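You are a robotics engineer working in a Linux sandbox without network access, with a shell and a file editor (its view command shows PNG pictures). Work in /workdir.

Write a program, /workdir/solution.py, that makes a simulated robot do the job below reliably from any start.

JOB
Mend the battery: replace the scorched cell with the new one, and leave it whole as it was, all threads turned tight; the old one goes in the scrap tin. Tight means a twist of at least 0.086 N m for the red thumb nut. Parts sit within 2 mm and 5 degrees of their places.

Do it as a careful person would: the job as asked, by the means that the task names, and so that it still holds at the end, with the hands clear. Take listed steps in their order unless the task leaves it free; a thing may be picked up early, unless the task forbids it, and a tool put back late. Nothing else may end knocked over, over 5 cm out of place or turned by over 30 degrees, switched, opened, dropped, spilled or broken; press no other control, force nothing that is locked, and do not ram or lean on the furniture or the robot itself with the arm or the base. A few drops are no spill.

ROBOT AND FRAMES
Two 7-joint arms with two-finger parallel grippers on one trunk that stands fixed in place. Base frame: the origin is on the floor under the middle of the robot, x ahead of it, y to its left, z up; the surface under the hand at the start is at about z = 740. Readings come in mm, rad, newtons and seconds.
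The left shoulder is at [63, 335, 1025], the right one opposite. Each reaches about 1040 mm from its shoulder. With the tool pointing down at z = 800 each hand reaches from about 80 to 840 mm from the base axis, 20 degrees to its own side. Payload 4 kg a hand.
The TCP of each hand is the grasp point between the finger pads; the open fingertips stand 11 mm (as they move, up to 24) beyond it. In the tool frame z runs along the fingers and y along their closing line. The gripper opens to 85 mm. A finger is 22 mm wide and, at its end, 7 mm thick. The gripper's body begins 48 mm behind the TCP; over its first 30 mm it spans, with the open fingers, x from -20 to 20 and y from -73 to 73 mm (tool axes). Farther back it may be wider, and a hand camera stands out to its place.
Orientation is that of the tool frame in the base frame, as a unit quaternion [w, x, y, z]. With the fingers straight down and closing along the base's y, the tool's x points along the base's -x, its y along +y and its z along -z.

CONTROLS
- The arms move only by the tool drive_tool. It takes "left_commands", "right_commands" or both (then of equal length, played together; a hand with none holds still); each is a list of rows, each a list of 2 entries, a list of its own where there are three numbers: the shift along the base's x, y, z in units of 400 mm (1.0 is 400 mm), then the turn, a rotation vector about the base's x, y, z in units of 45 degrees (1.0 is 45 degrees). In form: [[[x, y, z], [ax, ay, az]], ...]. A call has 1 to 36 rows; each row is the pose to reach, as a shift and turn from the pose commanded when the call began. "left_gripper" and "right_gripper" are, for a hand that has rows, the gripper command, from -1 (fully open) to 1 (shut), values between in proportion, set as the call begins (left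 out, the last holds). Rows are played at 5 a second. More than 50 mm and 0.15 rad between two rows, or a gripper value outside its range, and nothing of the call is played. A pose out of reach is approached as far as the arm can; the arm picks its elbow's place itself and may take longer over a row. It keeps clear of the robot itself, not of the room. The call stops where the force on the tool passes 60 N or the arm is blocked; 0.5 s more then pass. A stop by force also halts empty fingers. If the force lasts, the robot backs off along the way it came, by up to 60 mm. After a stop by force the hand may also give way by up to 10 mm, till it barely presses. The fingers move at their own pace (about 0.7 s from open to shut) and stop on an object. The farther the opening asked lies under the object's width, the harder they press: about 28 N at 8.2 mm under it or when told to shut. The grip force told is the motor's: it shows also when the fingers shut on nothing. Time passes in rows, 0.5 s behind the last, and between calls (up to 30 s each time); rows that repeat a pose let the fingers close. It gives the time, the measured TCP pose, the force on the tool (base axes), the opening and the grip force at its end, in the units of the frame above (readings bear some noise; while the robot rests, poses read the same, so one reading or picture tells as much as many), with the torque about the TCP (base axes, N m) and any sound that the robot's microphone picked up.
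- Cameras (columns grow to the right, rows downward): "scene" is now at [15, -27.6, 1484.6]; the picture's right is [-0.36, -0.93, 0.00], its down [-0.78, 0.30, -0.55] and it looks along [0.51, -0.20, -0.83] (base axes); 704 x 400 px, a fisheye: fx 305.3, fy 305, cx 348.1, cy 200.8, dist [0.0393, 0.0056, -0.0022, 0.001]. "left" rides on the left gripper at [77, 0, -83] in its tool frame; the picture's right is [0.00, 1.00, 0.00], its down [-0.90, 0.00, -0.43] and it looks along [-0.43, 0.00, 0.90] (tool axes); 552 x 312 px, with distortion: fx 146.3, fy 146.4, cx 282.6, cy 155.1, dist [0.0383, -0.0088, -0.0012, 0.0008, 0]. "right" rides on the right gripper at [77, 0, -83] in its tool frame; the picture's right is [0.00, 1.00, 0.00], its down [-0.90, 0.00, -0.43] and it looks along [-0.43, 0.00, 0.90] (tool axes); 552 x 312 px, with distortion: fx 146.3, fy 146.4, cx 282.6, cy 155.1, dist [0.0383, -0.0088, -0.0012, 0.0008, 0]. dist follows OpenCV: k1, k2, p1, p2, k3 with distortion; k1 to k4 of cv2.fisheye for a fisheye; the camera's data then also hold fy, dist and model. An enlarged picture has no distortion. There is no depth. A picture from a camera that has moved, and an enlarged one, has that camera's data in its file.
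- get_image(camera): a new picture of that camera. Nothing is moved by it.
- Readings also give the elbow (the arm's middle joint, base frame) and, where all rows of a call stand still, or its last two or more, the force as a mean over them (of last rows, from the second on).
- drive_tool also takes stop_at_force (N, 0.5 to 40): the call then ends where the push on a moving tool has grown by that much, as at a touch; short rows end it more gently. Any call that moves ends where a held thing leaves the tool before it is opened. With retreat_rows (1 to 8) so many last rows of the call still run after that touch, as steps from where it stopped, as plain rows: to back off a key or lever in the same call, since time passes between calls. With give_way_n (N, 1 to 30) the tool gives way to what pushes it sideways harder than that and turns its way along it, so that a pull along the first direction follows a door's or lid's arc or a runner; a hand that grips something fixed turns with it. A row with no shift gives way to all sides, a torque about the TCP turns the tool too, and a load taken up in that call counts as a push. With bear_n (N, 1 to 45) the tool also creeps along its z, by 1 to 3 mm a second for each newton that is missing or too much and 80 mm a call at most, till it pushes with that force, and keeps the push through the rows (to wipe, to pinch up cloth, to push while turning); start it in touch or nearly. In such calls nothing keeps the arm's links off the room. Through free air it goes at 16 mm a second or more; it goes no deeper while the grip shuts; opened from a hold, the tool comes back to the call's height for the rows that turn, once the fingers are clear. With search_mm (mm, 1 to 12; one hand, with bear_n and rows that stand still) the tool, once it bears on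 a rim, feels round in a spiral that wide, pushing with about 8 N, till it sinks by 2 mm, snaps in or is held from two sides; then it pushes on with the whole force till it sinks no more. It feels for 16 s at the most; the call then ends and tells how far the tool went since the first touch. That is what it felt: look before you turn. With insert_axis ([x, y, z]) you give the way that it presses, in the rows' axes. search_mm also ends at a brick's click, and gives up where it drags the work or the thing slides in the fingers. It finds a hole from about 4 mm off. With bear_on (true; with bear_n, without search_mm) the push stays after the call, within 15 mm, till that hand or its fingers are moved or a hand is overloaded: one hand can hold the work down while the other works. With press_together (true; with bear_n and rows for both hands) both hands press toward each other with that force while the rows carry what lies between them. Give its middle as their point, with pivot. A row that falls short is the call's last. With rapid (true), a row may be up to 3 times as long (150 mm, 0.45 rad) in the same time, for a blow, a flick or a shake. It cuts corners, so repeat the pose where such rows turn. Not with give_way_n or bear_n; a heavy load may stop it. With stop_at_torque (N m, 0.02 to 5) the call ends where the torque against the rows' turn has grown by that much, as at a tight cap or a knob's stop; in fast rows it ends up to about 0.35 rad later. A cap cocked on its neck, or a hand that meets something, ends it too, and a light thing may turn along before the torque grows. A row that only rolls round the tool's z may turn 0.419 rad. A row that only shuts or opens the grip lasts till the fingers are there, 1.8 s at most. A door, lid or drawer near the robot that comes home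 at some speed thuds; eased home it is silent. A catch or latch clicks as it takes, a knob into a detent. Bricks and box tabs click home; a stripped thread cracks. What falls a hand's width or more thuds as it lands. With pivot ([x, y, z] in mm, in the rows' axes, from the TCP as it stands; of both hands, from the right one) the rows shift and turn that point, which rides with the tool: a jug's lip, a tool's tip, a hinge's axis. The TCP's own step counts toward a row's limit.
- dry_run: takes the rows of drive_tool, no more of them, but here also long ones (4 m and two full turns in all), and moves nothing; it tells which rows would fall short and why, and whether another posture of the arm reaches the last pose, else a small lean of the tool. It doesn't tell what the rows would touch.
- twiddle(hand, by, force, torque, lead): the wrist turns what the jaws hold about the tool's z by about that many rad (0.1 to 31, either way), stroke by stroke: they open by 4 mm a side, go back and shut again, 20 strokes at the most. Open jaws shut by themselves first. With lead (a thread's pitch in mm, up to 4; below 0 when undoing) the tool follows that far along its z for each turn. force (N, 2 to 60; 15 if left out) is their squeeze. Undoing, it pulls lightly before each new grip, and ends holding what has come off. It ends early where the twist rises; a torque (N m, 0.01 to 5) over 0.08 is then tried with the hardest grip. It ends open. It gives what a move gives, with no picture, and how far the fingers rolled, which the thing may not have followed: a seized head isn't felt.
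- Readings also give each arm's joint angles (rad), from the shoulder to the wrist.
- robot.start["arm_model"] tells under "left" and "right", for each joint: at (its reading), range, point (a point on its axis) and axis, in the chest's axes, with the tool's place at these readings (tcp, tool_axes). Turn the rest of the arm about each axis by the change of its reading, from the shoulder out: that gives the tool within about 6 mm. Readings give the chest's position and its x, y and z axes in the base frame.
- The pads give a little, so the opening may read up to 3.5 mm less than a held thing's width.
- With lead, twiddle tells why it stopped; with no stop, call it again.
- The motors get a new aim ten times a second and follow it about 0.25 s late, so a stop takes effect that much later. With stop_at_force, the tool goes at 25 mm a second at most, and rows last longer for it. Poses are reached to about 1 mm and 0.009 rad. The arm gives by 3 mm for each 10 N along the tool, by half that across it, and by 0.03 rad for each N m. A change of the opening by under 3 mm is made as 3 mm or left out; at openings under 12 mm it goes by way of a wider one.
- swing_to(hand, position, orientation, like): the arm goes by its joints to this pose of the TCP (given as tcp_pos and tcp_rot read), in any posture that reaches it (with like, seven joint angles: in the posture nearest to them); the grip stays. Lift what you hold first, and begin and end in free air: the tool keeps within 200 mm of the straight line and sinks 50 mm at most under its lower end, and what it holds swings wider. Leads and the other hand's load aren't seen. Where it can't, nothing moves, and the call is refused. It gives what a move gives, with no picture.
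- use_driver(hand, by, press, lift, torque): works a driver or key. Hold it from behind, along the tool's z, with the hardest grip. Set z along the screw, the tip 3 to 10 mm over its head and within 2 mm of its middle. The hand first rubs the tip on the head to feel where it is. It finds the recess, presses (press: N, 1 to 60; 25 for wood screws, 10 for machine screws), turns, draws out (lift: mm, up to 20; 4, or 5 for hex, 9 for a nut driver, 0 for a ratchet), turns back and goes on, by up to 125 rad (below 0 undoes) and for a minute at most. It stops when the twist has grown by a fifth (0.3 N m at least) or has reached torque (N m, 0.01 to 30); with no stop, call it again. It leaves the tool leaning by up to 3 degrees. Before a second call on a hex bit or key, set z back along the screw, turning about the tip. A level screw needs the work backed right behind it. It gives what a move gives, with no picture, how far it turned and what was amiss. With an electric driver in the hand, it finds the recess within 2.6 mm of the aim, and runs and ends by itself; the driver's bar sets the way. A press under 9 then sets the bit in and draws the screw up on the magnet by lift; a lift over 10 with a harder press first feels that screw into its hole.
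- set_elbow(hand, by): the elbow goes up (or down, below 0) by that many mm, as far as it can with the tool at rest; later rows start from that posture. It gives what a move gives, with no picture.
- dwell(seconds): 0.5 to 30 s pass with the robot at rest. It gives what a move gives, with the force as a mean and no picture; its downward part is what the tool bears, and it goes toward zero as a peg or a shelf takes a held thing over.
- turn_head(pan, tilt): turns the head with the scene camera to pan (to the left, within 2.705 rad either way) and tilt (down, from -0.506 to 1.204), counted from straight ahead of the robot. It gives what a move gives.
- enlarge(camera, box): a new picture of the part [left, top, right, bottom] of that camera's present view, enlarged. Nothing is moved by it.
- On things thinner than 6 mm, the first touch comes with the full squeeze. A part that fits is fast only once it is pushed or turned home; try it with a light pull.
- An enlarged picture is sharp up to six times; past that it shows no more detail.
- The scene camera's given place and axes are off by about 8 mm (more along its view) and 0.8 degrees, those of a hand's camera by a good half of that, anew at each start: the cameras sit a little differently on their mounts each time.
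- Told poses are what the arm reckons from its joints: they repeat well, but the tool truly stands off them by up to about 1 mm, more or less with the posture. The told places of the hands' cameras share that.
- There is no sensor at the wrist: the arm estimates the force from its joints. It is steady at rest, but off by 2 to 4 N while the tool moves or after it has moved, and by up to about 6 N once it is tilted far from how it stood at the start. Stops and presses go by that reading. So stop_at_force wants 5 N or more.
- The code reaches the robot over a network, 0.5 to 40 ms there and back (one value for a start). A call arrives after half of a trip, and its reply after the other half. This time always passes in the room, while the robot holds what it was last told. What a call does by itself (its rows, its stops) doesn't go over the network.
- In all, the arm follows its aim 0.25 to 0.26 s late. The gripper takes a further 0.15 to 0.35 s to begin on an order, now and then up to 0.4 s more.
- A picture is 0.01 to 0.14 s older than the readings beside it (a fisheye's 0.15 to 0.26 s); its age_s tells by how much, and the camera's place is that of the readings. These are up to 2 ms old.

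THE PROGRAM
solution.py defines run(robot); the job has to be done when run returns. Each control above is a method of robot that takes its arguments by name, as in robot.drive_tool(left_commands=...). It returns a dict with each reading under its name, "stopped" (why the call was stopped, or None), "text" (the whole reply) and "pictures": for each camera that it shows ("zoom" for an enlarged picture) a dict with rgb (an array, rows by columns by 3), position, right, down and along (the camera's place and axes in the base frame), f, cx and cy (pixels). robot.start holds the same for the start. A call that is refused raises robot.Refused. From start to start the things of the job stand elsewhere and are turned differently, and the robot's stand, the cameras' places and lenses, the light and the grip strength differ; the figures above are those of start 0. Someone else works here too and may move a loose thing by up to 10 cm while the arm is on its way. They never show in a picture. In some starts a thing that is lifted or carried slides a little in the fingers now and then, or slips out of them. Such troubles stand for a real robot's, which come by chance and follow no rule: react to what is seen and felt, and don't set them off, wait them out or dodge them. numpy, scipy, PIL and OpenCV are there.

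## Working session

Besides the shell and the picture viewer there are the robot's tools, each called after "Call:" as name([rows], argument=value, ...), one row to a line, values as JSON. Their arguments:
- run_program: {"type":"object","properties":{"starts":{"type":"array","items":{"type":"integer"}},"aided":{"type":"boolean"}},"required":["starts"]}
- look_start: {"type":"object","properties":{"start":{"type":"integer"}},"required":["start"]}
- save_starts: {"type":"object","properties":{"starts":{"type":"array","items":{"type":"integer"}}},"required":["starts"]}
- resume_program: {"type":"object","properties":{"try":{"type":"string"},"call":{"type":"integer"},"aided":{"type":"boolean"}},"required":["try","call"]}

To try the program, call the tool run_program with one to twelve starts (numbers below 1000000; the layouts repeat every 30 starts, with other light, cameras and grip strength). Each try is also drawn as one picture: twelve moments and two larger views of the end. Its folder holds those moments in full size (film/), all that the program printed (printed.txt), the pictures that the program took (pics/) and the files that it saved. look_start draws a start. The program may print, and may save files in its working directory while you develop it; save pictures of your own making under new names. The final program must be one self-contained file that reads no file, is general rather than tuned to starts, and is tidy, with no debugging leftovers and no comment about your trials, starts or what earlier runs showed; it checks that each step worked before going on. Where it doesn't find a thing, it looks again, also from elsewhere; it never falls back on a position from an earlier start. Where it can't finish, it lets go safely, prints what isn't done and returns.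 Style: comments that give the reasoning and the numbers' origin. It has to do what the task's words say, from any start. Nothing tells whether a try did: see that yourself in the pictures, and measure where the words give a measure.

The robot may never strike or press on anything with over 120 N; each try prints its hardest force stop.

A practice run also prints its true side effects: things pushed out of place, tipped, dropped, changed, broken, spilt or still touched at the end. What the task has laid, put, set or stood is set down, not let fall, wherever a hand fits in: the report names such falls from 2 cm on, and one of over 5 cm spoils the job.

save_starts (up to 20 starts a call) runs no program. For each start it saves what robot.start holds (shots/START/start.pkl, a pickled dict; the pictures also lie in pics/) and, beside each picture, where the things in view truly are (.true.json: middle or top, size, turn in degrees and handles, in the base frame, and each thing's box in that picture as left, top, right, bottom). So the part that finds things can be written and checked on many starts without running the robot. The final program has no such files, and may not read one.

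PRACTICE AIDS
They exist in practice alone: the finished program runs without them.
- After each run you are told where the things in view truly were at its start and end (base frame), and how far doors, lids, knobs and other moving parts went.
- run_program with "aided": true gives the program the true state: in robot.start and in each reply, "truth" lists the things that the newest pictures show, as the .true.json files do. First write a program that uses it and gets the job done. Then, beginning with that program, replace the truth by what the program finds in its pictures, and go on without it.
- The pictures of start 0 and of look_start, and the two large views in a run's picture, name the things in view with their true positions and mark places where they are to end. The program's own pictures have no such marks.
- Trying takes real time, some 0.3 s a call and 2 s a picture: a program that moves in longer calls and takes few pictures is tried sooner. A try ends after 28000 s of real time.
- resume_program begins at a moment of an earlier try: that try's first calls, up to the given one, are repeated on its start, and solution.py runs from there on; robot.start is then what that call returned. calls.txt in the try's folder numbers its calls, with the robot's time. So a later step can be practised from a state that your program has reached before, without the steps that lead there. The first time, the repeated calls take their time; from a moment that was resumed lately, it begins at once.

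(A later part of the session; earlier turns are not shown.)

View /workdir/v/a.png

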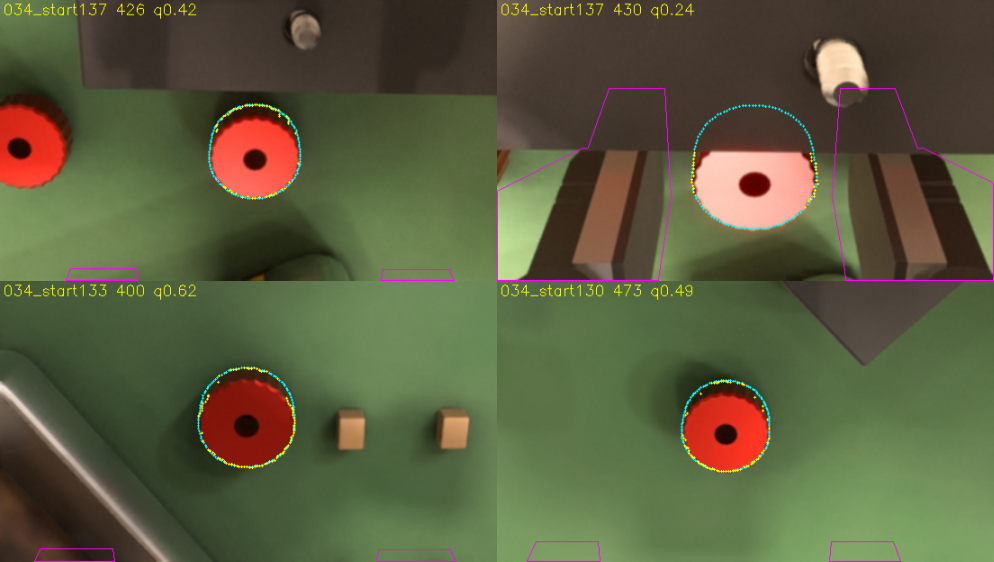

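```bash
cd /workdir && wc -l src/*.py && cat src/a_head.py src/c_map.py
```

```text
  131 src/a_head.py
  258 src/b_see.py
  151 src/c_map.py
  149 src/d_arm.py
  305 src/e_job.py
  442 src/f_steps.py
 1436 total
"""Mend the battery: open the case, swap the scorched cell for the new one, close it tight.

The right hand does the work and its camera does all the seeing; the left hand holds the case
down while the old cell is pulled out. Lengths are in mm, angles in degrees unless said otherwise.
"""
from functools import partial
from itertools import product

import cv2
import numpy as np
from scipy.optimize import least_squares
from scipy.spatial.transform import Rotation

# Heights in the base frame, from the bench and the sizes of the parts.
TABLE_Z = 740.0
BOARD_Z = 750.0                 # the green kit board is 10 thick
PEG_Z = BOARD_Z + 6             # the wooden pegs on it
FEEDER_Z = TABLE_Z + 76         # the dark label feeder left of the board
CELL_Z = BOARD_Z + 15           # axis of a cell in its slot
BAR_Z = BOARD_Z + 25            # underside of the clamp bar on its posts
RIM_Z = BOARD_Z + 33            # rim of the case, underside of the lid
LID_TOP_Z = RIM_Z + 4
STUD_Z = BOARD_Z + 44           # tips of the two threaded studs
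SAFE_Z = FEEDER_Z + 40          # TCP height at which fingers and any held part pass over everything

STUDS = (-62.0, 62.0)           # along the case, from its middle
SLOTS = (-36.0, 0.0, 36.0)
CELL_LENGTH = 65.0
PITCH = 0.8                     # M5 thread
THREAD = 2200                   # degrees from a tight nut to a free one: 4.9 of thread
ATTEMPTS = 5                    # at each step
UP = np.array([0.0, 0.0, 1.0])


class Trouble(Exception):
    """A step did not work and could not be put right."""


# ---------------------------------------------------------------- geometry

def turned(vector):
    """Rotation matrix of a rotation vector in rad."""
    return Rotation.from_rotvec(vector).as_matrix()


def about(axis, degrees):
    return turned(np.radians(degrees) * np.asarray(axis, float))


def wrap(degrees, period=360):
    return (degrees + period / 2) % period - period / 2


class Pose:
    """A place and a set of axes (the columns), of a part or of the tool."""

    def __init__(self, at, axes):
        self.at = np.array(at, float)
        self.axes = np.array(axes, float)

    @staticmethod
    def flat(x, y, z, yaw):
        return Pose([x, y, z], about(UP, yaw))

    def __call__(self, points):
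        return np.asarray(points, float) @ self.axes.T + self.at

    def __mul__(self, other):
        return Pose(self(other.at), self.axes @ other.axes)

    def inverse(self):
        return Pose(-self.at @ self.axes, self.axes.T)

    def shifted(self, by):
        return Pose(self.at + by, self.axes)

    def raised(self, by):
        return self.shifted(by * UP)

    @property
    def yaw(self):
        """Heading of the y axis less 90 degrees: the tool and a flat part both read plainly."""
        return np.degrees(np.arctan2(-self.axes[0, 1], self.axes[1, 1]))

    @property
    def tilt(self):
        return np.degrees(np.arccos(min(1.0, abs(self.axes[2, 2]))))


HALF_TURN = Pose.flat(0, 0, 0, 180)


def apart(one, other):
    """Distance between two poses, seen from above."""
    return np.linalg.norm((one.at - other.at)[:2])


def hand_down(x, y, z, yaw):
    """Tool pointing straight down. At yaw 0 the camera is on the robot's side, at 90 on the right."""
    return Pose([x, y, z], about(UP, yaw) @ np.diag([-1.0, 1.0, -1.0]))


def box(xs, ys, zs):
    return np.array([[x, y, z] for x in xs for y in ys for z in zs], float)


def prism(length, width, height, corner=0.0):
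    """Points that span an upright body with rounded corners, its foot's middle at the origin."""
    angle = np.radians(np.arange(7.5, 360, 15))
    round_ = np.stack([np.cos(angle), np.sin(angle)], 1)
    ring = np.unique(np.sign(round_) * [length / 2 - corner, width / 2 - corner] + corner * round_, axis=0)
    return np.array([[x, y, z] for x, y in ring for z in (0.0, height)])


def tip_reach(opening):
    """How far the fingertips stand beyond the TCP: 11 when open, 24 when shut (links 57 long)."""
    return np.sqrt(57.15 ** 2 - (opening / 2 - 5) ** 2) - 32.1


def finger_blocks(opening, margin=0.0):
    """Convex blocks (tool frame) that cover each finger: its pad, then the links up to the body."""
    inner, tip, m = opening / 2, tip_reach(opening), margin
    blocks = []
    for side in (-1, 1):
        pad = box((-11 - m, 11 + m), (inner - m, inner + 7 + m), (tip + m, tip - 38))
        links = np.vstack([box((-11 - m, 11 + m), (inner - m, inner + 8 + m), (tip - 16,)),
                           box((-16 - m, 16 + m), (inner - m, inner + 26 + m), (tip - 46,)),
                           box((-20 - m, 20 + m), (inner - m, 66 + opening / 12 + m), (-52,))])
        blocks += [pad * [1, side, 1], links * [1, side, 1]]
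    return blocks


# ---------------------------------------------------------------- the bench from above

CELL_MM = 2.0       # grid of the maps; it spans all that the right hand reaches on its side
GRID = np.stack(np.meshgrid(np.arange(160, 820, CELL_MM), np.arange(-820, -140, CELL_MM), indexing="ij"), -1)


def from_above(views, z):
    """Colours on GRID at height z, each from the view that looks down on it most steeply,
    and the mask of what was seen at all."""
    points = np.dstack([GRID, np.full(GRID.shape[:2], z)])
    rgb = np.zeros(points.shape, np.float32)
    nearest = np.full(GRID.shape[:2], np.inf)
    for view in views:
        pixels = view.project(points)
        away = np.linalg.norm(GRID - view.camera.at[:2], axis=2)
        take = (view.sample(view.open_part(5), pixels) > 0.99) & (away < nearest)
        rgb[take], nearest[take] = view.sample(view.rgb, pixels)[take], away[take]
    return rgb, np.isfinite(nearest)


def greenness(rgb):
    return (rgb[..., 1] - np.maximum(rgb[..., 0], rgb[..., 2])) / (rgb.sum(-1) + 30)


def outside_by(points, pose, size):
    """Distance of points (x, y) from a rectangle of that size round the pose; 0 inside."""
    local = (points - pose.at[:2]) @ about(UP, pose.yaw)[:2, :2]
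    return np.linalg.norm(np.maximum(np.abs(local) - np.asarray(size[:2]) / 2, 0), axis=-1)


def stamp(size, yaw, reach):
    """The same distance on a small grid, for use as a filter kernel."""
    steps = CELL_MM * np.arange(-int(reach / CELL_MM), int(reach / CELL_MM) + 1)
    return outside_by(np.stack(np.meshgrid(steps, steps, indexing="ij"), -1), Pose.flat(0, 0, 0, yaw), size)


def hand_points(opening):
    """Points all over the fingers, the gripper's body and what is mounted on it (tool frame)."""
    blocks = finger_blocks(opening) + [box((-45, 45), (-45, 45), (-78, -200)),      # body
                                       box((-75, 104), (-22, 22), (-62, -115)),     # camera and its opposite
                                       box((0, 90), (-47, 47), (-130, -200))]       # wrist housing
    share = np.linspace(0, 1, 9)[:, None, None, None]
    return np.vstack([(b[:, None] * share + b[None] * (1 - share)).reshape(-1, 3) for b in blocks])


def headroom(heights, tool, opening):
    """How far the hand's lowest point stands over the height map; below 0 it would hit."""
    points = tool(hand_points(opening))
    index = np.round((points[:, :2] - GRID[0, 0]) / CELL_MM).astype(int)
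    index = np.clip(index, 0, np.array(heights.shape) - 1)
    return np.min(points[:, 2] - heights[index[:, 0], index[:, 1]])


class Bench:
    """What a survey shows: the green board, its bare patches, and where a part may be."""

    def __init__(self, views):
        self.views = views
        rgb, seen = from_above(views, BOARD_Z)
        green = colours(rgb)["green"] & seen
        _, labels, stats, _ = cv2.connectedComponentsWithStats(green.astype(np.uint8))
        green = np.isin(labels, 1 + np.flatnonzero(stats[1:, cv2.CC_STAT_AREA] > 600))
        if green.sum() * CELL_MM ** 2 < 0.3 * np.prod(BOARD.size[:2]):
            raise Trouble("the green board is not in view")
        (x, y), _, yaw = cv2.minAreaRect(GRID[green].astype(np.float32))
        self.board, _ = fit(BOARD, Pose.flat(x, y, BOARD_Z, wrap(yaw, 90)), views, FLAT, 12)
        self.beyond = outside_by(GRID, self.board, BOARD.size)
        # A peg is only three pixels wide and leaves them greenish, so bare means plainly green.
        self.bare = np.zeros_like(green)
        for view in views:
            hue = greenness(from_above([view], BOARD_Z)[0])
            self.bare |= hue > 0.45 * np.median(greenness(rgb)[green])
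        # Round the board, light grey is bare table. The feeder begins at the dark face on the left.
        rgb, seen = from_above(views, TABLE_Z)
        light = rgb.sum(2)
        self.table = np.median(light[seen & (self.beyond > 4) & (self.beyond < 30)])
        self.bare |= seen & (self.beyond > 0) & colours(rgb)["grey"] & (light > 0.6 * self.table)
        dark = seen & (self.past(GRID, 1, 1) > 6) & (light < 0.42 * self.table) & (GRID[..., 0] > x - 20)
        dark = cv2.morphologyEx(dark.astype(np.uint8), cv2.MORPH_OPEN, np.ones((9, 9)))
        self.feeder = np.maximum.accumulate(cv2.dilate(dark, np.ones((9, 3))), axis=1) > 0

    def past(self, points, axis, side):
        """How far points lie past one edge of the board: (0, 1) is the far one, (1, 1) the left."""
        return side * (points[..., :2] - self.board.at[:2]) @ self.board.axes[:2, axis] - BOARD.size[axis] / 2

    def on_board(self, pose):
        return outside_by(pose.at[:2], self.board, BOARD.size) == 0

    def heights(self, things, lying=None):
        """Height map with the known things on it. The wall is at least 40 right of the board. The
        leaflet leans back by 36 degrees from a foot at least 40 behind the board, and behind any
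        part that is there (`lying`: its points)."""
        foot = 40 if lying is None else max(40, self.past(lying, 0, 1).max() + 4)
        heights = TABLE_Z + np.maximum(self.past(GRID, 0, 1) - foot, 0) / np.tan(np.radians(36))
        heights[self.beyond < 1] = BOARD_Z
        heights[self.feeder] = np.maximum(heights[self.feeder], FEEDER_Z)
        heights[GRID[..., 1] < self.board(BOARD.points)[:, 1].min() - 40] = 2000
        for part, pose in things.items():
            under = outside_by(GRID, pose, part.size) < 2
            heights[under] = np.maximum(heights[under], pose.at[2] + part.top)
        return heights

    def search(self, part, z, taken):
        """Likely poses of a part whose origin is at height z, best first: its outline is to be
        filled with its colour and a band round it free of it."""
        rgb, seen = from_above(self.views, z + part.middle[2])
        classes = colours(rgb)
        match = classes["red" if part in NUTS else "white" if part is BAR else part.colour].astype(float)
        if part in (LID, TIN, BAR):     # all grey like the table; there the lid is darker, the others do not show
            on_table = 0.2 + 0.7 * (rgb.sum(2) < 0.6 * self.table) if part is LID else 0.5
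            match = np.where(self.beyond > 0, on_table, 1.0 if part is TIN else match) * ~classes["green"]
        match = np.where(seen, match, 0.3).astype(np.float32)
        yaws = [0] if part in NUTS else np.arange(-180, 0, 5)
        scores = []
        for yaw in yaws:
            away = stamp(part.size - 4, yaw, np.hypot(*part.size[:2]) / 2 + 14)
            body, band = away == 0, (away > 4) & (away < 12)
            scores.append(cv2.filter2D(match, -1, body / body.sum() - band / band.sum()))
        score, which = np.max(scores, 0), np.argmax(scores, 0)
        score[(score < 0.25) | (self.beyond > 110)] = 0
        score[self.past(GRID, 0, 1) > 30] *= 0.6        # the leaflet there has drawings of all the parts
        for other, pose in taken.items():
            score[outside_by(GRID, pose, other.size) < 4] = 0
        poses = []
        while score.max() > 0 and len(poses) < 4:
            spot = np.unravel_index(score.argmax(), score.shape)
            poses.append(Pose.flat(*GRID[spot], z, yaws[which[spot]]))
            score[outside_by(GRID, poses[-1], part.size) < 8] = 0
        return poses

    def free_spots(self, part, things, near):
        """For each way round, the best bare place on the board for a part, with its score: how
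        clear it is of the rest (up to 12), less a little for the way from `near`."""
        edge = (outside_by(GRID, self.board, BOARD.size - 12) > 0) & (self.beyond < 10)     # is no obstacle
        room = CELL_MM * cv2.distanceTransform((self.bare | edge).astype(np.uint8), cv2.DIST_L2, 5)
        inside = -np.max([self.past(GRID, axis, side) for axis in (0, 1) for side in (-1, 1)], 0)
        # The lid may overhang, with its middle 15 inside the edge at least.
        room = np.minimum(room, np.minimum(inside + 27, 9 + inside / 6) if part is LID else inside)
        for other, pose in things.items():
            # The case creeps while its nuts are turned, and the fingers need room beside a cell.
            # To come near these counts three times as much as to lie on pegs.
            room = np.minimum(room, 3 * (outside_by(GRID, pose, other.size) - {CASE: 12, NEW_CELL: 16}.get(other, 5)))
        room = np.minimum(room, 12).astype(np.float32)
        spots = []
        for yaw in near.yaw + np.arange(-90, 90, 15):
            body = np.any([stamp(size, yaw, 88) == 0 for size in part.room], 0)
            score = cv2.erode(room, body.astype(np.uint8)) - 0.02 * np.linalg.norm(GRID - near.at[:2], axis=2)
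            spot = np.unravel_index(score.argmax(), score.shape)
            spots += [(score[spot], Pose.flat(*GRID[spot], BOARD_Z - part.foot, yaw + flip)) for flip in (0, 180)]
        return spots
```

```bash
cd /workdir && cat src/e_job.py
```

```text
# ---------------------------------------------------------------- handling parts

LEFT_REST = hand_down(375, 100, 1060, 0)        # clear of the right hand's camera and elbow


class Hands:
    """Finding, picking up and putting down the parts, and what is known of where they are."""

    def __init__(self, robot):
        self.right, self.left = Arm(robot, "right"), Arm(robot, "left")
        self.eye = Eye(robot, self.right)
        self.bench = None
        self.things = {}                    # poses of the case and of all that lies about
        self.fitted = {LID, BAR, OLD_CELL, *NUTS}       # what is in its place in the battery
        self.astray = set()                 # parts that have slipped out and fallen somewhere
        self.slot = None                    # pose of the scorched cell in the case
        self.undone = dict.fromkeys(NUTS, 0)            # how far each nut is turned from tight
        self.held = self.grasp = None       # the part in the right hand, and its pose in the tool frame
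        self.close_views = []               # the pictures of the latest close look
        self.surveys = 0
        self.attempt = 0                    # at the present step; later attempts try other ways

    def seat(self, part):
        """Where a part belongs in the battery."""
        case = self.things[CASE]
        if part in CELLS:
            return case * self.slot
        if part in NUTS:
            height = LID_TOP_Z - BOARD_Z + PITCH * np.clip(self.undone[part], 0, THREAD) / 360
            return case * Pose.flat(STUDS[NUTS.index(part)], 0, height, 0)
        return case.raised((RIM_Z if part is LID else BAR_Z) - BOARD_Z)

    def over_case(self, pose):
        return outside_by(pose.at[:2], self.things[CASE], CASE.size) == 0

    def forget(self, part):
        """A part is no longer where it was."""
        self.things.pop(part, None)
        self.fitted.discard(part)
        self.astray.discard(part)

    def lose(self, part):
        self.forget(part)
        self.astray.add(part)

    def others(self, *parts):
        return {part: pose for part, pose in self.things.items() if part not in parts}

    # ------------------------------------------------ getting about

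    def rise(self):
        if self.right.pose.at[2] < SAFE_Z - 3:
            self.right.go(self.right.pose.raised(SAFE_Z - self.right.pose.at[2]))

    def travel(self, goal, opening=None):
        """To a pose at the safe height or above; by the board's middle if the wall is in the way.
        The map has wall and leaflet as near as they can be, so past that the hand feels its way."""
        arm = self.right
        goal = goal.raised(max(SAFE_Z - goal.at[2], 0))
        self.rise()
        if self.bench:
            heights, width = self.bench.heights({}), opening or arm.opening
            if min(headroom(heights, pose, width) for pose in arm.way(goal)) < 0:
                middle = Pose([*self.bench.board.at[:2], goal.at[2]], goal.axes)
                arm.go(Pose(middle.at, arm.pose.axes), opening)
                arm.go(middle)
                way = (goal.at - middle.at) / max(apart(goal, middle), 1)
                if headroom(heights, goal, width) < 0 and not arm.feel(goal, stride=12, way=way):
                    arm.go(middle)
                    raise Trouble("there is no room for the hand")
        arm.go(goal, opening)
        self.mind_elbow()

    def mind_elbow(self):
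        """Rolling the wrist tips the elbow sideways, where the wall is; at its highest it is over the arm."""
        across = about(UP, -bearing(self.right.pose)) @ (self.right.elbow - SHOULDERS["right"])
        if abs(across[1]) > 130:
            self.right.call("set_elbow", by=200)

    def clear_hand(self, tool, opening, things):
        """A pose of the tool turned about the vertical by as little as keeps the hand off everything."""
        heights = self.bench.heights(things)
        poses = [Pose(tool.at, about(UP, turn) @ tool.axes) for turn in sorted(range(-180, 180, 15), key=abs)]
        poses = [pose for pose in poses if abs(wind(pose)) < 150]
        return max(poses, key=lambda pose: min(headroom(heights, pose, opening), 0))

    # ------------------------------------------------ finding things

    def look(self, points=None, margin=0.0):
        view = self.eye.look(points, margin)
        if self.held:
            grown = (self.held.points - self.held.middle) * (1 + 6 / self.held.size) + self.held.middle
            view.hiding = [(self.right.pose * self.grasp)(grown)]
        return view

    def survey(self):
        """Two pictures of the whole bench, each time from slightly other places. With a part in the
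        hand they are taken low, and from the sides, since the part hides what is under it."""
        x, y = self.bench.board.at[:2] if self.bench else (470, -450)
        x += (0, -40, 40)[self.surveys % 3]
        self.surveys += 1
        views = []
        for shift in (150, 60, -40) if self.held else (100, -40):
            self.travel(hand_down(x, y + shift, 900 if self.held else 1020, 90), None if self.held else 85)
            views.append(self.look())
        self.bench = Bench(views)

    def viewpoint(self, part, pose, opening):
        """From where a part is looked at: from over it, but from beside it when the lid is carried,
        and from nearer the board's middle where the hand has no room or does not reach."""
        wish = part.hand(pose) if not self.held else Pose(pose.at, self.right.pose.axes)
        if self.held is LID:
            wish = LID.hand(pose).shifted(-110 * pose.axes[:, 1])
        heights = self.bench.heights({})
        for place in np.linspace(wish.at[:2], self.bench.board.at[:2], 9):
            tool = self.clear_hand(hand_down(*place, SAFE_Z, wish.yaw), opening, {})
            if headroom(heights, tool, opening) >= 0 and spare_reach("right", tool) > 10:
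                break
        return tool

    def inspect(self, part, guess):
        """A part's pose from close by, or None if it is not near the guess."""
        opening = self.right.opening if self.held else 85 if part in (LID, CASE) else 40
        fallen = part in self.astray
        # The tin is as grey as the table, so where it nears the board's edge its outline is lost.
        # A leaning lid fits wrong tilts half well, and so does the bar any straight edge.
        enough = 0.28 if part is TIN else 0.6 if part is BAR or fallen and part is LID else 0.4
        for _ in range(3):
            tool = self.viewpoint(part, guess, opening)
            self.travel(tool, None if self.held else opening)
            views = [self.look(guess(part.points), 35 if fallen else 15)]
            pose, quality = fit(part, guess, views, FLAT, 12)
            if fallen or quality > 0.15 and (part in CELLS or not self.bench.on_board(pose)):
                # A cell may lie on pegs, and what shows off the board may be on the table or be
                # a drawing on the leaflet: a second picture gives the height.
                sides = [tool.shifted(by * pose.axes[:, 1] * [1, 1, 0]) for by in (-70, 70)]
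                self.travel(min(sides, key=lambda to: (spare_reach("right", to) < 0, apart(to, self.bench.board))))
                views.append(self.look(pose(part.points), 35 if fallen else 20))
                pose, quality = fit_fallen(part, pose, views) if fallen else fit(part, pose, views, LYING, 8)
            if quality < 0.25 or not self.bench.on_board(pose) and pose.at[2] + part.foot > BOARD_Z + 8:
                return None
            if part in CELLS:
                pose = views[0].red_end_first(pose) * Pose.flat(0.75, 0, 0, 0)      # half its pole
            if quality > enough and end_shows(part, pose, views[0]) and apart(pose, guess) < 12:
                self.close_views = views
                return pose
            guess = pose
        return None

    def built_in(self, part, pose):
        """Whether what was taken for a loose part is its like in the battery: a nut or a good cell."""
        likes = [self.seat(nut) for nut in self.fitted & set(NUTS)] if part in NUTS else []
        if part in CELLS and self.slot:
            likes = [self.things[CASE] * Pose.flat(along, 0, CELL_Z - BOARD_Z, 0)
                     for along in SLOTS if abs(along - self.slot.at[0]) > 1]
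        return any(np.linalg.norm(pose.at - like.at) < 10 for like in likes)

    def find(self, part):
        """Look at a part where it was; if it is not there, search the bench, and for a fallen part
        the top of the case too. The closed case is found by its lid."""
        seen, lift = (LID, RIM_Z - BOARD_Z) if part is CASE and LID in self.fitted else (part, 0)
        before, level = self.things.get(part), BOARD_Z - part.foot + lift
        guesses = [before.raised(lift)] if before else self.bench.search(seen, level, self.things)
        for attempt in range(4):
            for guess in guesses:
                if before and part not in CELLS and abs(wrap(guess.yaw - before.yaw)) > 90:
                    guess = guess * HALF_TURN           # keep it the same way round
                pose = self.inspect(seen, guess)
                if pose and not self.built_in(part, pose):
                    self.things[part] = pose.raised(-lift)
                    return self.things[part]
            if attempt < 3:
                self.survey()
                guesses = self.bench.search(seen, level, {} if attempt else self.others(part))
                if part in self.astray:
                    guesses += filter(self.over_case, self.bench.search(part, RIM_Z + 4 - part.foot, {}))
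        raise Trouble(f"the {part.name} was not found")

    def check_grasp(self):
        """See whether a held nut or the lid has slid down the fingers, or the lid has swung. The
        bar and the cells show too little of their depth, and have no more than 6 to slide."""
        part, guess = self.held, self.right.pose * self.grasp
        if part in (LID, *NUTS):
            view = self.eye.look(guess(part.points), 14)
            pose, quality = fit(part, guess, [view], GRIPPED if part is LID else SLID, 8)
            grasp = self.right.pose.inverse() * pose
            if quality > 0.55 and abs(grasp.at[1]) < 2.5:       # it can only be midway between the pads
                self.grasp = grasp

    # ------------------------------------------------ picking up and putting down

    def grip(self, part, pose, width, askew=0.0):
        """Shut the fingers on a part. One that leans is wider between them, by up to `askew`."""
        self.right.fingers(0)
        if not -3 < self.right.opening - width < 3 + askew:
            self.right.fingers(width + 8 + askew)
            raise Trouble(f"the fingers did not close on the {part.name}")
        self.right.holds = width
        self.held, self.grasp = part, self.right.pose.inverse() * pose
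        self.grasp.at[1] = 0.0          # the fingers centre it

    def reach_down(self, tool, opening):
        self.travel(tool, opening)
        if not (self.right.feel(tool.raised(10), stride=10) and self.right.feel(tool)):
            if self.right.pose.at[2] > tool.at[2] + 3:
                raise Trouble("something is in the fingers' way")

    def pick(self, part, pose, tool=None, width=None):
        level, askew = (pose, 0) if part in CELLS else (part.levelled(pose), 16 * np.radians(pose.tilt))
        tool, width = tool or part.hand(level), width or part.width
        self.reach_down(tool, width + askew / 2 + (8.5 if part in CELLS else 13))
        if part in self.things and self.attempt < 2:        # a loose part may have been moved since it was found
            view = self.look(pose(part.points), 10)
            seen, quality = fit(part, pose, [view], FLAT, 4)
            if quality < 0.3 or apart(seen, pose) > 5 or (width == part.width and not end_shows(part, seen, view)):
                raise Trouble(f"the {part.name} is no longer where it was seen")
        self.grip(part, level, width, askew)
        self.forget(part)
        self.right.move(self.right.pose.raised(24), stride=2.5)     # slowly off studs and out of clips
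        self.rise()

    def lower(self, goal, approach, guard=9.0):
        """Bring the held part down on a pose, till it bears; gives how much too high it then is.
        The last steps above `approach` are each aimed anew, which takes up the joints' play."""
        tool = goal * self.grasp.inverse()
        self.travel(tool)
        for height, stride in ((approach + 6, 10), (approach + 3, 2), (approach, 2)):
            if not self.right.feel(tool.raised(height), stride):
                break
        else:
            self.right.feel(tool.raised(-3 - 0.7 * guard), guard=guard)     # the arm gives 0.5 per N
        if self.right.pose.at[2] > tool.at[2] + 2.5:
            self.check_grasp()
        return (self.right.pose * self.grasp).at[2] - goal.at[2]

    def let_go(self):
        self.right.fingers(self.right.opening + 8.5)
        self.held = self.grasp = None

    def parking(self, part, grasp=None):
        """A free place for a part, where the hand can put it down and take it again. Room is kept
        for the lid and the bar while the nuts come off."""
        things, case = self.others(part), self.things[CASE]
        for other in (LID, BAR, part) if part in NUTS and LID in self.fitted else (part,):
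            heights = self.bench.heights(things)

            def worth(spot):
                score, pose = spot
                for tool in [other.hand(pose)] + ([pose * grasp.inverse()] if grasp and other is part else []):
                    score -= 0.01 * abs(wind(tool) + 50) + 50 * (abs(wind(tool)) > 140)
                    score += 5 * min(headroom(heights, tool, other.width + 13), spare_reach("right", tool) - 10, 0)
                return score

            things[other] = max(self.bench.free_spots(other, things, case), key=worth)[1]
        return things[part]

    def put_down(self, place):
        """Set the held part down. A slide in the fingers or a peg makes it touch up to 7 early; if it
        is more, something has come to lie there, and another place is taken."""
        part = self.held
        for _ in range(3):
            if self.lower(place, approach=6) < 7:
                break
            self.survey()
            for other in (TIN, NEW_CELL):
                if other in self.others(part):
                    self.find(other)
            place = self.parking(part, self.grasp)
        else:
            self.lower(place, approach=6)
        pose = self.right.pose * self.grasp
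        self.things[part] = Pose.flat(*pose.at[:2], place.at[2], pose.yaw)
        self.let_go()
        self.rise()

    def pick_cell(self, part, skip):
        """Pick up a loose cell by the grip that has most room: from the sides, at its middle if
        possible, or else by its ends. `skip` passes over grips that have failed."""
        pose = self.find(part)
        heights = self.bench.heights(self.others(part), pose(part.points))
        rgb, seen = from_above(self.close_views[:1], PEG_Z)
        pegs = seen & colours(rgb)["grey"] & (outside_by(GRID, self.bench.board, BOARD.size - 8) == 0)
        pegs &= outside_by(GRID, pose, part.size) > 0
        heights[pegs] = np.maximum(heights[pegs], PEG_Z)
        grips = []
        for turn, shift in [*product((0, 180), (0, -6, 6, -14, 14, -22, 22)), (90, 0), (-90, 0)]:
            width = CELL_LENGTH if abs(turn) == 90 else part.width
            tool = part.hand(pose * Pose.flat(shift, 0, tip_reach(width) - tip_reach(part.width), turn))
            # Up to 3 higher, the fingertips still reach 2 below the cell's axis.
            lack = max(0.5 - min(headroom(heights, tool, opening) for opening in (width, width + 10)), 0)
            cost = min(lack, 3) + 10 * np.log1p(max(lack - 3, 0)) + 2 * (turn != 0) + 2 * (abs(shift) > 6)
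            cost += 0.02 * abs(shift) + 20 * (abs(wind(tool)) > 160)
            grips.append((cost, len(grips), tool.raised(min(lack, 3)), width))
        self.pick(part, pose, *sorted(grips)[skip % 5][2:])

    def pick_up(self, part, skip=0):
        """Take a part from wherever it lies."""
        if part in CELLS:
            return self.pick_cell(part, skip)
        pose = self.find(part)
        if part in NUTS:
            tool = part.hand(Pose.flat(*pose.at, pose.yaw + 60 * skip))
            pose = Pose.flat(*pose.at, self.clear_hand(tool, part.width + 13, self.others(part)).yaw - 180)
        self.pick(part, pose)
```

```bash
cd /workdir && cat src/f_steps.py
```

```text
# ---------------------------------------------------------------- the job

LEANING = (0.76, 0.82, -0.19, 1.68, 1.04, -0.38, -0.57)     # the left arm's posture at the case, elbow up
RIM = (73.5, 40.5)  # the middle of the case's walls, from its centre
MISSES = ((0, 0), (0, 0), (1, 0), (-1, 0), (0, 1), (0, -1))         # offsets for a part that won't go over a stud


class Job(Hands):
    """The steps of the repair. Each can be run again after a Trouble and goes on from what is."""

    def __init__(self, robot):
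        super().__init__(robot)
        self.refused = robot.Refused
        self.bracing = None         # the left hand's way back, while it holds the case
        self.rest_joints = self.left.joints

    def begin(self):
        """Find the closed case, and learn from it how the camera truly sits on the hand."""
        self.left.go(LEFT_REST)
        self.rest_joints = self.left.joints
        self.right.go(hand_down(450, -450, 1020, self.right.pose.yaw))
        self.survey()
        for guess in self.bench.search(LID, RIM_Z, {})[:1 + self.attempt]:
            views = []
            for ahead, z, yaw in ((0, 930, 90), (0, 845, 180), (55, 845, 90), (-55, 845, 90), (0, 845, 0)):
                self.right.go(hand_down(guess.at[0] + ahead, guess.at[1], z, yaw))
                self.mind_elbow()
                views.append(self.look(guess(LID.points), 30))
                if len(views) == 1:
                    guess, quality = fit(LID, guess, views, FLAT, 14)
                    if quality < 0.2:
                        break
            else:
                mount, lid, error = fit_mount(views, guess)
                if error < 0.3 and min(agreement(LID, lid, [view]) for view in views) > 0.4:
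                    self.eye.mount = mount
                    self.things[CASE] = lid.raised(BOARD_Z - RIM_Z)
                    return
        raise Trouble("the closed case was not found")

    def take_stock(self):
        """Nothing is opened before all that the job needs is found, and known as in the way."""
        self.survey()
        self.find(TIN)
        self.find(NEW_CELL)

    # ------------------------------------------------ nuts

    def sweep(self, nut):
        """The range of the wrist for a stroke: up to a half turn, in which the camera stays clear."""
        heights = self.bench.heights({})
        clear = {angle for angle in range(-150, 161, 10)
                 if headroom(heights, wound(nut, LID_TOP_Z + NUTS[0].grip, angle), 30) > 0}
        for span in (180, 150, 120, 90, 60, 30):
            for low in sorted(clear, key=lambda angle: abs(angle + span / 2 + 20)):
                if clear.issuperset(range(low, low + span + 1, 10)):
                    return low, low + span
        raise Trouble("there is no room to turn the nut")

    def saw_on_stud(self, part, pose):
        """Move the case to where a nut or its stud was seen. Dragged by one end, it turns about the other."""
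        case, stud = self.things[CASE], STUDS[NUTS.index(part)]
        turn = np.degrees(case.inverse()(pose.at)[1] / (2 * stud))
        self.things[CASE] = Pose.flat(*pose.at[:2], BOARD_Z, case.yaw + turn) * Pose.flat(-stud, 0, 0, 0)

    def centre_on(self, part, angle, home):
        """Set the open fingers round a nut on its stud. Off its middle they drag the loose case a
        little with each stroke, so they are set a trifle toward where it stood at first (`home`)."""
        nut = self.seat(part)
        # Low on the stud the fingertips stay 3.5 over the lid, whose end they would catch and turn.
        tool = wound(nut, max(nut.at[2], LID_TOP_Z + 2.5) + part.grip, angle)
        if apart(tool, self.right.pose) > 4 or self.right.pose.at[2] > tool.at[2] + 4:
            self.reach_down(tool, 32)
        else:
            if self.right.opening < 28:
                self.right.fingers(32)
            if abs(self.right.turn_to(tool)) > 5:
                self.right.roll(self.right.turn_to(tool))
        nut, quality = fit(part, nut, [self.eye.look(nut(part.points), 8)], FLAT, 4)
        if quality < 0.4 or apart(nut, tool) > 5:
            raise Trouble(f"the {part.name} is not between the fingers")
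        self.saw_on_stud(part, nut)
        self.right.move(wound(nut.shifted(np.clip(0.1 * (home.at - nut.at), -0.5, 0.5)), tool.at[2], angle))

    def undo(self, part, degrees):
        """Undo a nut by strokes of the wrist, that far from tight, and grip it."""
        home = self.seat(part)
        low, high = self.sweep(home)
        if self.undone[part] >= degrees:
            self.centre_on(part, high, home)
        while self.undone[part] < degrees:
            self.centre_on(part, low, home)
            self.right.fingers(12)
            if abs(self.right.opening - part.width) > 3:
                raise Trouble(f"the fingers did not close on the {part.name}")
            self.right.roll(high - low, PITCH * (high - low) / 360)
            self.undone[part] += high - low
        self.grip(part, self.seat(part), part.width)

    def thread_holds(self, part):
        """Lift the gripped nut and see what fits the picture better: a lid that has stayed, or one
        that has come along, level or tipping about the far end. If so, it is set down again."""
        self.saw_on_stud(part, self.right.pose * self.grasp)
        start, around = self.right.pose, self.seat(part)(box((-45, 45), (-45, 45), (0,)))
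        lid, quality = fit(LID, self.seat(LID), [self.look(around)], FLAT, 6)
        if quality < 0.55:
            raise Trouble("the lid does not show beside the nut")
        for height in (16, 26):         # the second only if both fit
            self.right.move(start.raised(height), stride=2)
            view, rise, stud = self.look(around), self.right.pose.at[2] - start.at[2], STUDS[NUTS.index(part)]
            tips = np.linspace(0, -np.sign(stud) * np.degrees(rise / (abs(stud) + LID.size[0] / 2)), 3)
            lifted = [lid * Pose([stud, 0, rise], about([0, 1, 0], tip)) * Pose.flat(-stud, 0, 0, 0) for tip in tips]
            stayed, *came = (agreement(LID, pose, [view], play=1) for pose in (lid, *lifted))   # the joints' play
            if min(stayed, max(came)) < 0.55:
                break
        if stayed > max(0.5, *came):
            return False
        self.right.feel(start)
        return True

    def unscrew(self, part):
        """Turn a nut off its stud and lift it."""
        nut = self.inspect(part, self.seat(part))
        if not nut:
            raise Trouble(f"the {part.name} is not on its stud")
        self.saw_on_stud(part, nut)
        for beyond in range(100, 1500, 180):
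            self.undo(part, THREAD + beyond)
            if not self.thread_holds(part):
                self.fitted.discard(part)
                return self.rise()
            self.let_go()
        raise Trouble(f"the {part.name} does not come off")

    def start_nut(self, part):
        """Set a nut on its stud and catch the thread; it is let go only once that holds."""
        self.pick_up(part)
        for miss in MISSES:
            self.find(CASE)
            self.undone[part] = THREAD
            low, high = self.sweep(self.seat(part))
            self.travel(wound(self.seat(part), SAFE_Z, high))
            self.check_grasp()
            # The lid has play on the studs, so the stud itself is the mark.
            stud = Pose.flat(*self.seat(part).at[:2], STUD_Z, 0)
            stud, quality = fit(STUD, stud, [self.look(stud(STUD.points), 8)], FLAT, 3)
            if quality > 0.5:
                self.saw_on_stud(part, stud)
            nut = Pose.flat(*self.seat(part).at + [*miss, 0], (self.right.pose * self.grasp).yaw)
            if abs(self.lower(nut, approach=4)) < 3.5:
                self.fitted.add(part)       # if anything goes wrong from here on, it must not be lifted
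                self.right.roll(low - high, -1.0)
                self.undone[part] -= high - low
                if self.thread_holds(part):
                    return self.let_go()
                self.fitted.discard(part)
        raise Trouble(f"the {part.name} does not catch its thread")

    def screw_on(self, part):
        if part in self.fitted:
            self.find(CASE)
            if not self.inspect(part, self.seat(part)):
                self.lose(part)
        if part not in self.fitted:
            self.start_nut(part)
        self.tighten(part)

    def tighten(self, part):
        """Twiddle till the twist holds twice. 0.13 and 0.15 N m are well over the 0.086 asked for,
        and under the 0.2 at which the loose case would turn along."""
        home = self.seat(part)
        low, high = self.sweep(home)
        rises = 0
        for _ in range(int(self.undone[part] / (high - low)) + 6):
            stroke = 17 if rises else high - low - 5
            self.centre_on(part, high, home)
            self.right.call("twiddle", by=float(np.radians(stroke)), lead=PITCH, torque=0.15 if rises else 0.13)
            rises = rises + 1 if "rose to the torque" in self.right.stopped else 0
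            if not rises:
                self.undone[part] -= stroke
            elif rises == 2 and self.undone[part] < THREAD / 3:
                self.undone[part] = 0
                return self.rise()
            elif rises == 2:
                self.unscrew(part)
                raise Trouble(f"the {part.name} binds before it is down")
        raise Trouble(f"the {part.name} does not get tight")

    # ------------------------------------------------ lid and bar

    def take_off(self, part):
        """Take a nut, the lid or the bar off the case and park it on the board."""
        if part not in self.fitted:
            return
        self.survey()
        self.find(CASE)
        place = self.parking(part)
        if part in NUTS:
            self.unscrew(part)
        else:
            self.pick(part, self.seat(part))
        self.put_down(place)

    def put_on(self, part):
        """Lower the bar or the lid over the studs; only with both in their holes does it get down."""
        if part in self.fitted:
            return
        self.pick_up(part)
        for miss in MISSES:
            self.find(CASE)
            seat = self.seat(part)
            self.travel(part.hand(seat))
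            self.check_grasp()
            # With one hole over its stud it would tip, and be too high by half the stud.
            stud = STUD_Z - seat.at[2]
            if abs(self.lower(seat * Pose.flat(*miss, 0, 0), approach=stud + 3)) < stud / 3:
                self.let_go()
                return self.check_seat(part)
        raise Trouble(f"the {part.name} does not go over the studs")

    def check_seat(self, part):
        """Look at the bar or the lid as if it had fallen: left on a stud, it is over 5 too high."""
        seat = self.seat(part)
        self.lose(part)
        pose = self.things[part] = self.inspect(part, seat) or seat
        if pose.at[2] > seat.at[2] + 4:
            raise Trouble(f"the {part.name} does not sit on the case")
        self.forget(part)
        self.fitted.add(part)

    # ------------------------------------------------ cells

    def find_slot(self):
        """The scorched cell is the one that is not blue; the new one has to lie the same way round."""
        case, view = self.find(CASE), self.close_views[0]
        slots = [Pose.flat(along, 0, CELL_Z - BOARD_Z, 90) for along in SLOTS]
        blue = [colours(view.along_top(case * slot, -18, 18))["blue"].mean() for slot in slots]
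        if np.sum(np.array(blue) > 0.4) != len(SLOTS) - 1:
            raise Trouble("it is not plain which cell is scorched")
        self.slot = case.inverse() * view.red_end_first(case * slots[np.argmin(blue)])

    def holds(self):
        """Poses and openings for the left hand, best first. A fingertip lies on each of two rims at
        the case's left end, across it or across a corner; the hand leans far out, to leave the
        room above to the right hand."""
        case, heights = self.things[CASE], self.bench.heights({})
        along = min(-42, self.slot.at[0] - 22)
        holds = []
        for skew in (-60, -45, -30, -12, 12, 30, 45, 60):
            sine, cosine, side = abs(np.sin(np.radians(skew))), np.cos(np.radians(skew)), np.sign(skew)
            chord = min(2 * RIM[1] / cosine, (RIM[0] + along) / sine)
            middle = case([along - sine * chord / 2, side * (cosine * chord / 2 - RIM[1]), RIM_Z - BOARD_Z])
            opening, heading = chord - 4.4, case.yaw + 180 + skew       # the pads' middles over the rims
            for lean in (55, 65, 45):
                axes = hand_down(0, 0, 0, heading).axes @ about([0, 1, 0], lean)
                tool = Pose(middle + axes @ [11, 0, 2 - tip_reach(opening)], axes)
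                # With the elbow up, the hand can come from headings up to 130.
                cost = abs(heading - 105) + abs(skew) / 2 + abs(lean - 55) + 3 * max(heading - 125, 0)
                cost += 3 * max(30 - spare_reach("left", tool), 0) + 10 * max(5 - headroom(heights, tool, opening), 0)
                holds.append((cost, len(holds), tool, opening))
        return [hold[2:] for hold in sorted(holds)]

    def brace(self):
        """The clips hold a cell harder than the case weighs, so the left hand bears on the case."""
        for tool, opening in self.holds()[self.attempt:]:
            try:
                self.left.swing(tool.shifted(40 * UP - 60 * tool.axes[:, 2]), like=LEANING)
                break
            except self.refused:
                continue
        else:
            raise Trouble("the left hand cannot get to the case")
        self.bracing = self.left.pose
        self.left.go(tool.raised(12), opening)
        if self.left.feel(tool.raised(-12)) or abs(self.left.pose.at[2] - tool.at[2] - 1) > 4:
            raise Trouble("the left hand did not find the case's rim")
        self.left.move(self.left.pose.raised(-8))       # the arm gives, and so bears on with about 9 N

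    def unbrace(self):
        if self.bracing:
            self.left.move(self.left.pose.raised(24))
            self.left.move(self.bracing.raised(30))
            self.left.swing(LEFT_REST, like=self.rest_joints)
            self.bracing = None

    def pull_out(self, part, high=0.0):
        """Take a cell out of the slot, where it lies that much too high."""
        self.travel(Pose([*self.seat(part).at[:2], SAFE_Z + 25], self.cell_hand().axes), 27)
        self.brace()
        case, quality = fit(CASE, self.things[CASE], [self.look(self.things[CASE](CASE.points), 10)], FLAT, 8)
        if quality > 0.5:
            self.things[CASE] = case
        self.pick(part, self.seat(part).raised(high), self.cell_hand().raised(high))
        self.unbrace()

    def lies_in_tin(self):
        """Whether the scorched cell's red cap shows inside the tin."""
        tin = self.find(TIN)
        rgb, seen = from_above(self.close_views, BOARD_Z + 15)
        inside = seen & (outside_by(GRID, tin, TIN.size - 8) == 0)
        return np.sum(colours(rgb)["red"] & inside) * CELL_MM ** 2 > 40      # the cap shows 10 by 18

    def scrap_old_cell(self):
        if OLD_CELL in self.fitted:
            self.find(TIN)
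            self.find_slot()
            self.pull_out(OLD_CELL)
        elif self.lies_in_tin():
            return
        else:
            self.pick_up(OLD_CELL, self.attempt - 1)
        tin, heights = self.find(TIN), self.bench.heights({})
        place = max((tin * Pose.flat(0, 0, 4 - OLD_CELL.foot, turn) for turn in (0, 180)),      # its floor is 4 up
                    key=lambda pose: 10 * min(headroom(heights, pose * self.grasp.inverse(), 27), 0)
                    - abs(wind(pose * self.grasp.inverse())) / 100)
        if self.lower(place, approach=8) > 15:      # on the rim it would be 18; less is a slide in the fingers
            raise Trouble("the scorched cell did not get to the tin's floor")
        self.let_go()
        self.things[OLD_CELL] = place
        if not self.lies_in_tin():
            raise Trouble("the scorched cell is not in the tin")

    def cell_hand(self):
        """The tool at the slot, the way round that suits the wrist."""
        return min((OLD_CELL.hand(self.seat(OLD_CELL) * turn) for turn in (Pose.flat(0, 0, 0, 0), HALF_TURN)),
                   key=lambda tool: abs(wind(tool)))

    def fit_new_cell(self):
        if NEW_CELL not in self.fitted:
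            self.survey()
            self.pick_up(NEW_CELL, self.attempt)
            if abs(self.grasp.axes[0, 0]) < 0.9 or abs(self.grasp.at[0]) > 8 \
                    or abs(wind(self.seat(NEW_CELL) * self.grasp.inverse())) > 150:
                self.put_down(self.parking(NEW_CELL, self.grasp))       # this grip would not do in the case
                self.pick_up(NEW_CELL)
            self.travel(self.seat(NEW_CELL) * self.grasp.inverse())
            self.find(CASE)
            # The clips snap at 10 N. On the case's wall it would be 27 too high; less may be a slide.
            if not -4 < self.lower(self.seat(NEW_CELL), approach=22, guard=22) < 15:
                raise Trouble("the new cell does not go into its clips")
            self.let_go()
            self.fitted.add(NEW_CELL)
        high = self.press_home()
        if high > 2.5:
            self.find(CASE)
            self.pull_out(NEW_CELL, high)
            raise Trouble("the new cell does not sit in its clips")
        if high < -2.5:
            self.lose(NEW_CELL)
            raise Trouble("the new cell is not in the slot")

    def press_home(self):
        """Press on the new cell at both clips with the shut fingertips; gives how much too high it is."""
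        self.rise()
        heights = []
        for along in (-14, 14, -14):        # the first place again, for a cell that rocks
            tool = self.cell_hand().shifted(along * self.seat(NEW_CELL).axes[:, 0])
            tool.at[2] = CELL_Z + NEW_CELL.top + tip_reach(0)
            self.right.go(tool.raised(25), 0)
            self.right.feel(tool.raised(-14), guard=18)
            heights.append(self.right.pose.at[2] - tool.at[2])
            self.right.go(tool.raised(25))
        return max(heights[1:], key=abs)

    # ------------------------------------------------ when a step goes wrong, and the end

    def note_fall(self):
        """What has slipped out is looked for under the hand. A cell that falls over its slot is
        caught by the clips, and is pulled or pressed from there."""
        part, pose = self.held, self.right.pose * self.grasp
        self.held = self.grasp = None
        if part in CELLS and apart(pose, self.seat(part)) < 6:
            self.fitted.add(part)
            return
        level = self.seat(part).at[2] + 3 if self.over_case(pose) else BOARD_Z - part.foot
        self.lose(part)
        self.things[part] = Pose.flat(*pose.at[:2], level, pose.yaw)

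    def fetch(self, part):
        """Take up a fallen part. A nut that sits on its stud may be in the thread; it is tried with a
        pull first, since at the very mouth of the thread it would jam if it were turned back."""
        self.survey()
        if part in NUTS and apart(self.find(part), self.seat(part)) < 2.5:
            self.forget(part)
            self.fitted.add(part)
            self.undone[part] = THREAD + 100
            self.unscrew(part)
        else:
            self.pick_up(part, self.attempt - 1)

    def free_hands(self):
        """Take both hands off the work, and park what is held or has fallen. A fallen cell is left
        to its own step, which takes it however it lies."""
        if self.held and not self.right.holds:
            self.note_fall()
        if self.held in self.fitted:
            self.let_go()
        if not self.held and self.right.pose.at[2] < SAFE_Z - 3:
            self.right.fingers(max(self.right.opening, 27))
        self.rise()
        self.unbrace()
        for part in self.astray - set(CELLS):
            self.fetch(part)
        if self.held:
            self.put_down(self.parking(self.held, self.grasp))

    def finish(self):
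        place = self.bench.board if self.bench else self.right.pose
        self.travel(hand_down(*place.at[:2], 1020, 90), 85)

    def steps(self):
        return ([("find the battery", self.begin), ("find the tin and the new cell", self.take_stock)]
                + [(f"take off the {part.name}", partial(self.take_off, part)) for part in (*NUTS, LID, BAR)]
                + [("put the scorched cell in the tin", self.scrap_old_cell), ("fit the new cell", self.fit_new_cell)]
                + [(f"put on the {part.name}", partial(self.put_on, part)) for part in (BAR, LID)]
                + [(f"screw on the {part.name}", partial(self.screw_on, part)) for part in NUTS]
                + [("take the hands clear", self.finish)])

    def carry_out(self, name, step):
        """Try a step till it works. A picture that shows nothing of use ends in a ValueError."""
        for self.attempt in range(ATTEMPTS):
            try:
                self.free_hands()
                step()
                return True
            except (Trouble, self.refused, ValueError) as trouble:
                print(f"{name}: {trouble}")
        return False


def run(robot):
    job = Job(robot)
    steps = job.steps()
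    while steps and job.carry_out(*steps[0]):
        steps.pop(0)
    if steps:
        job.astray.clear()
        job.carry_out("let go", job.finish)
        print("Not done:", "; ".join(name for name, _ in steps))
    else:
        print("The battery is mended.")
```

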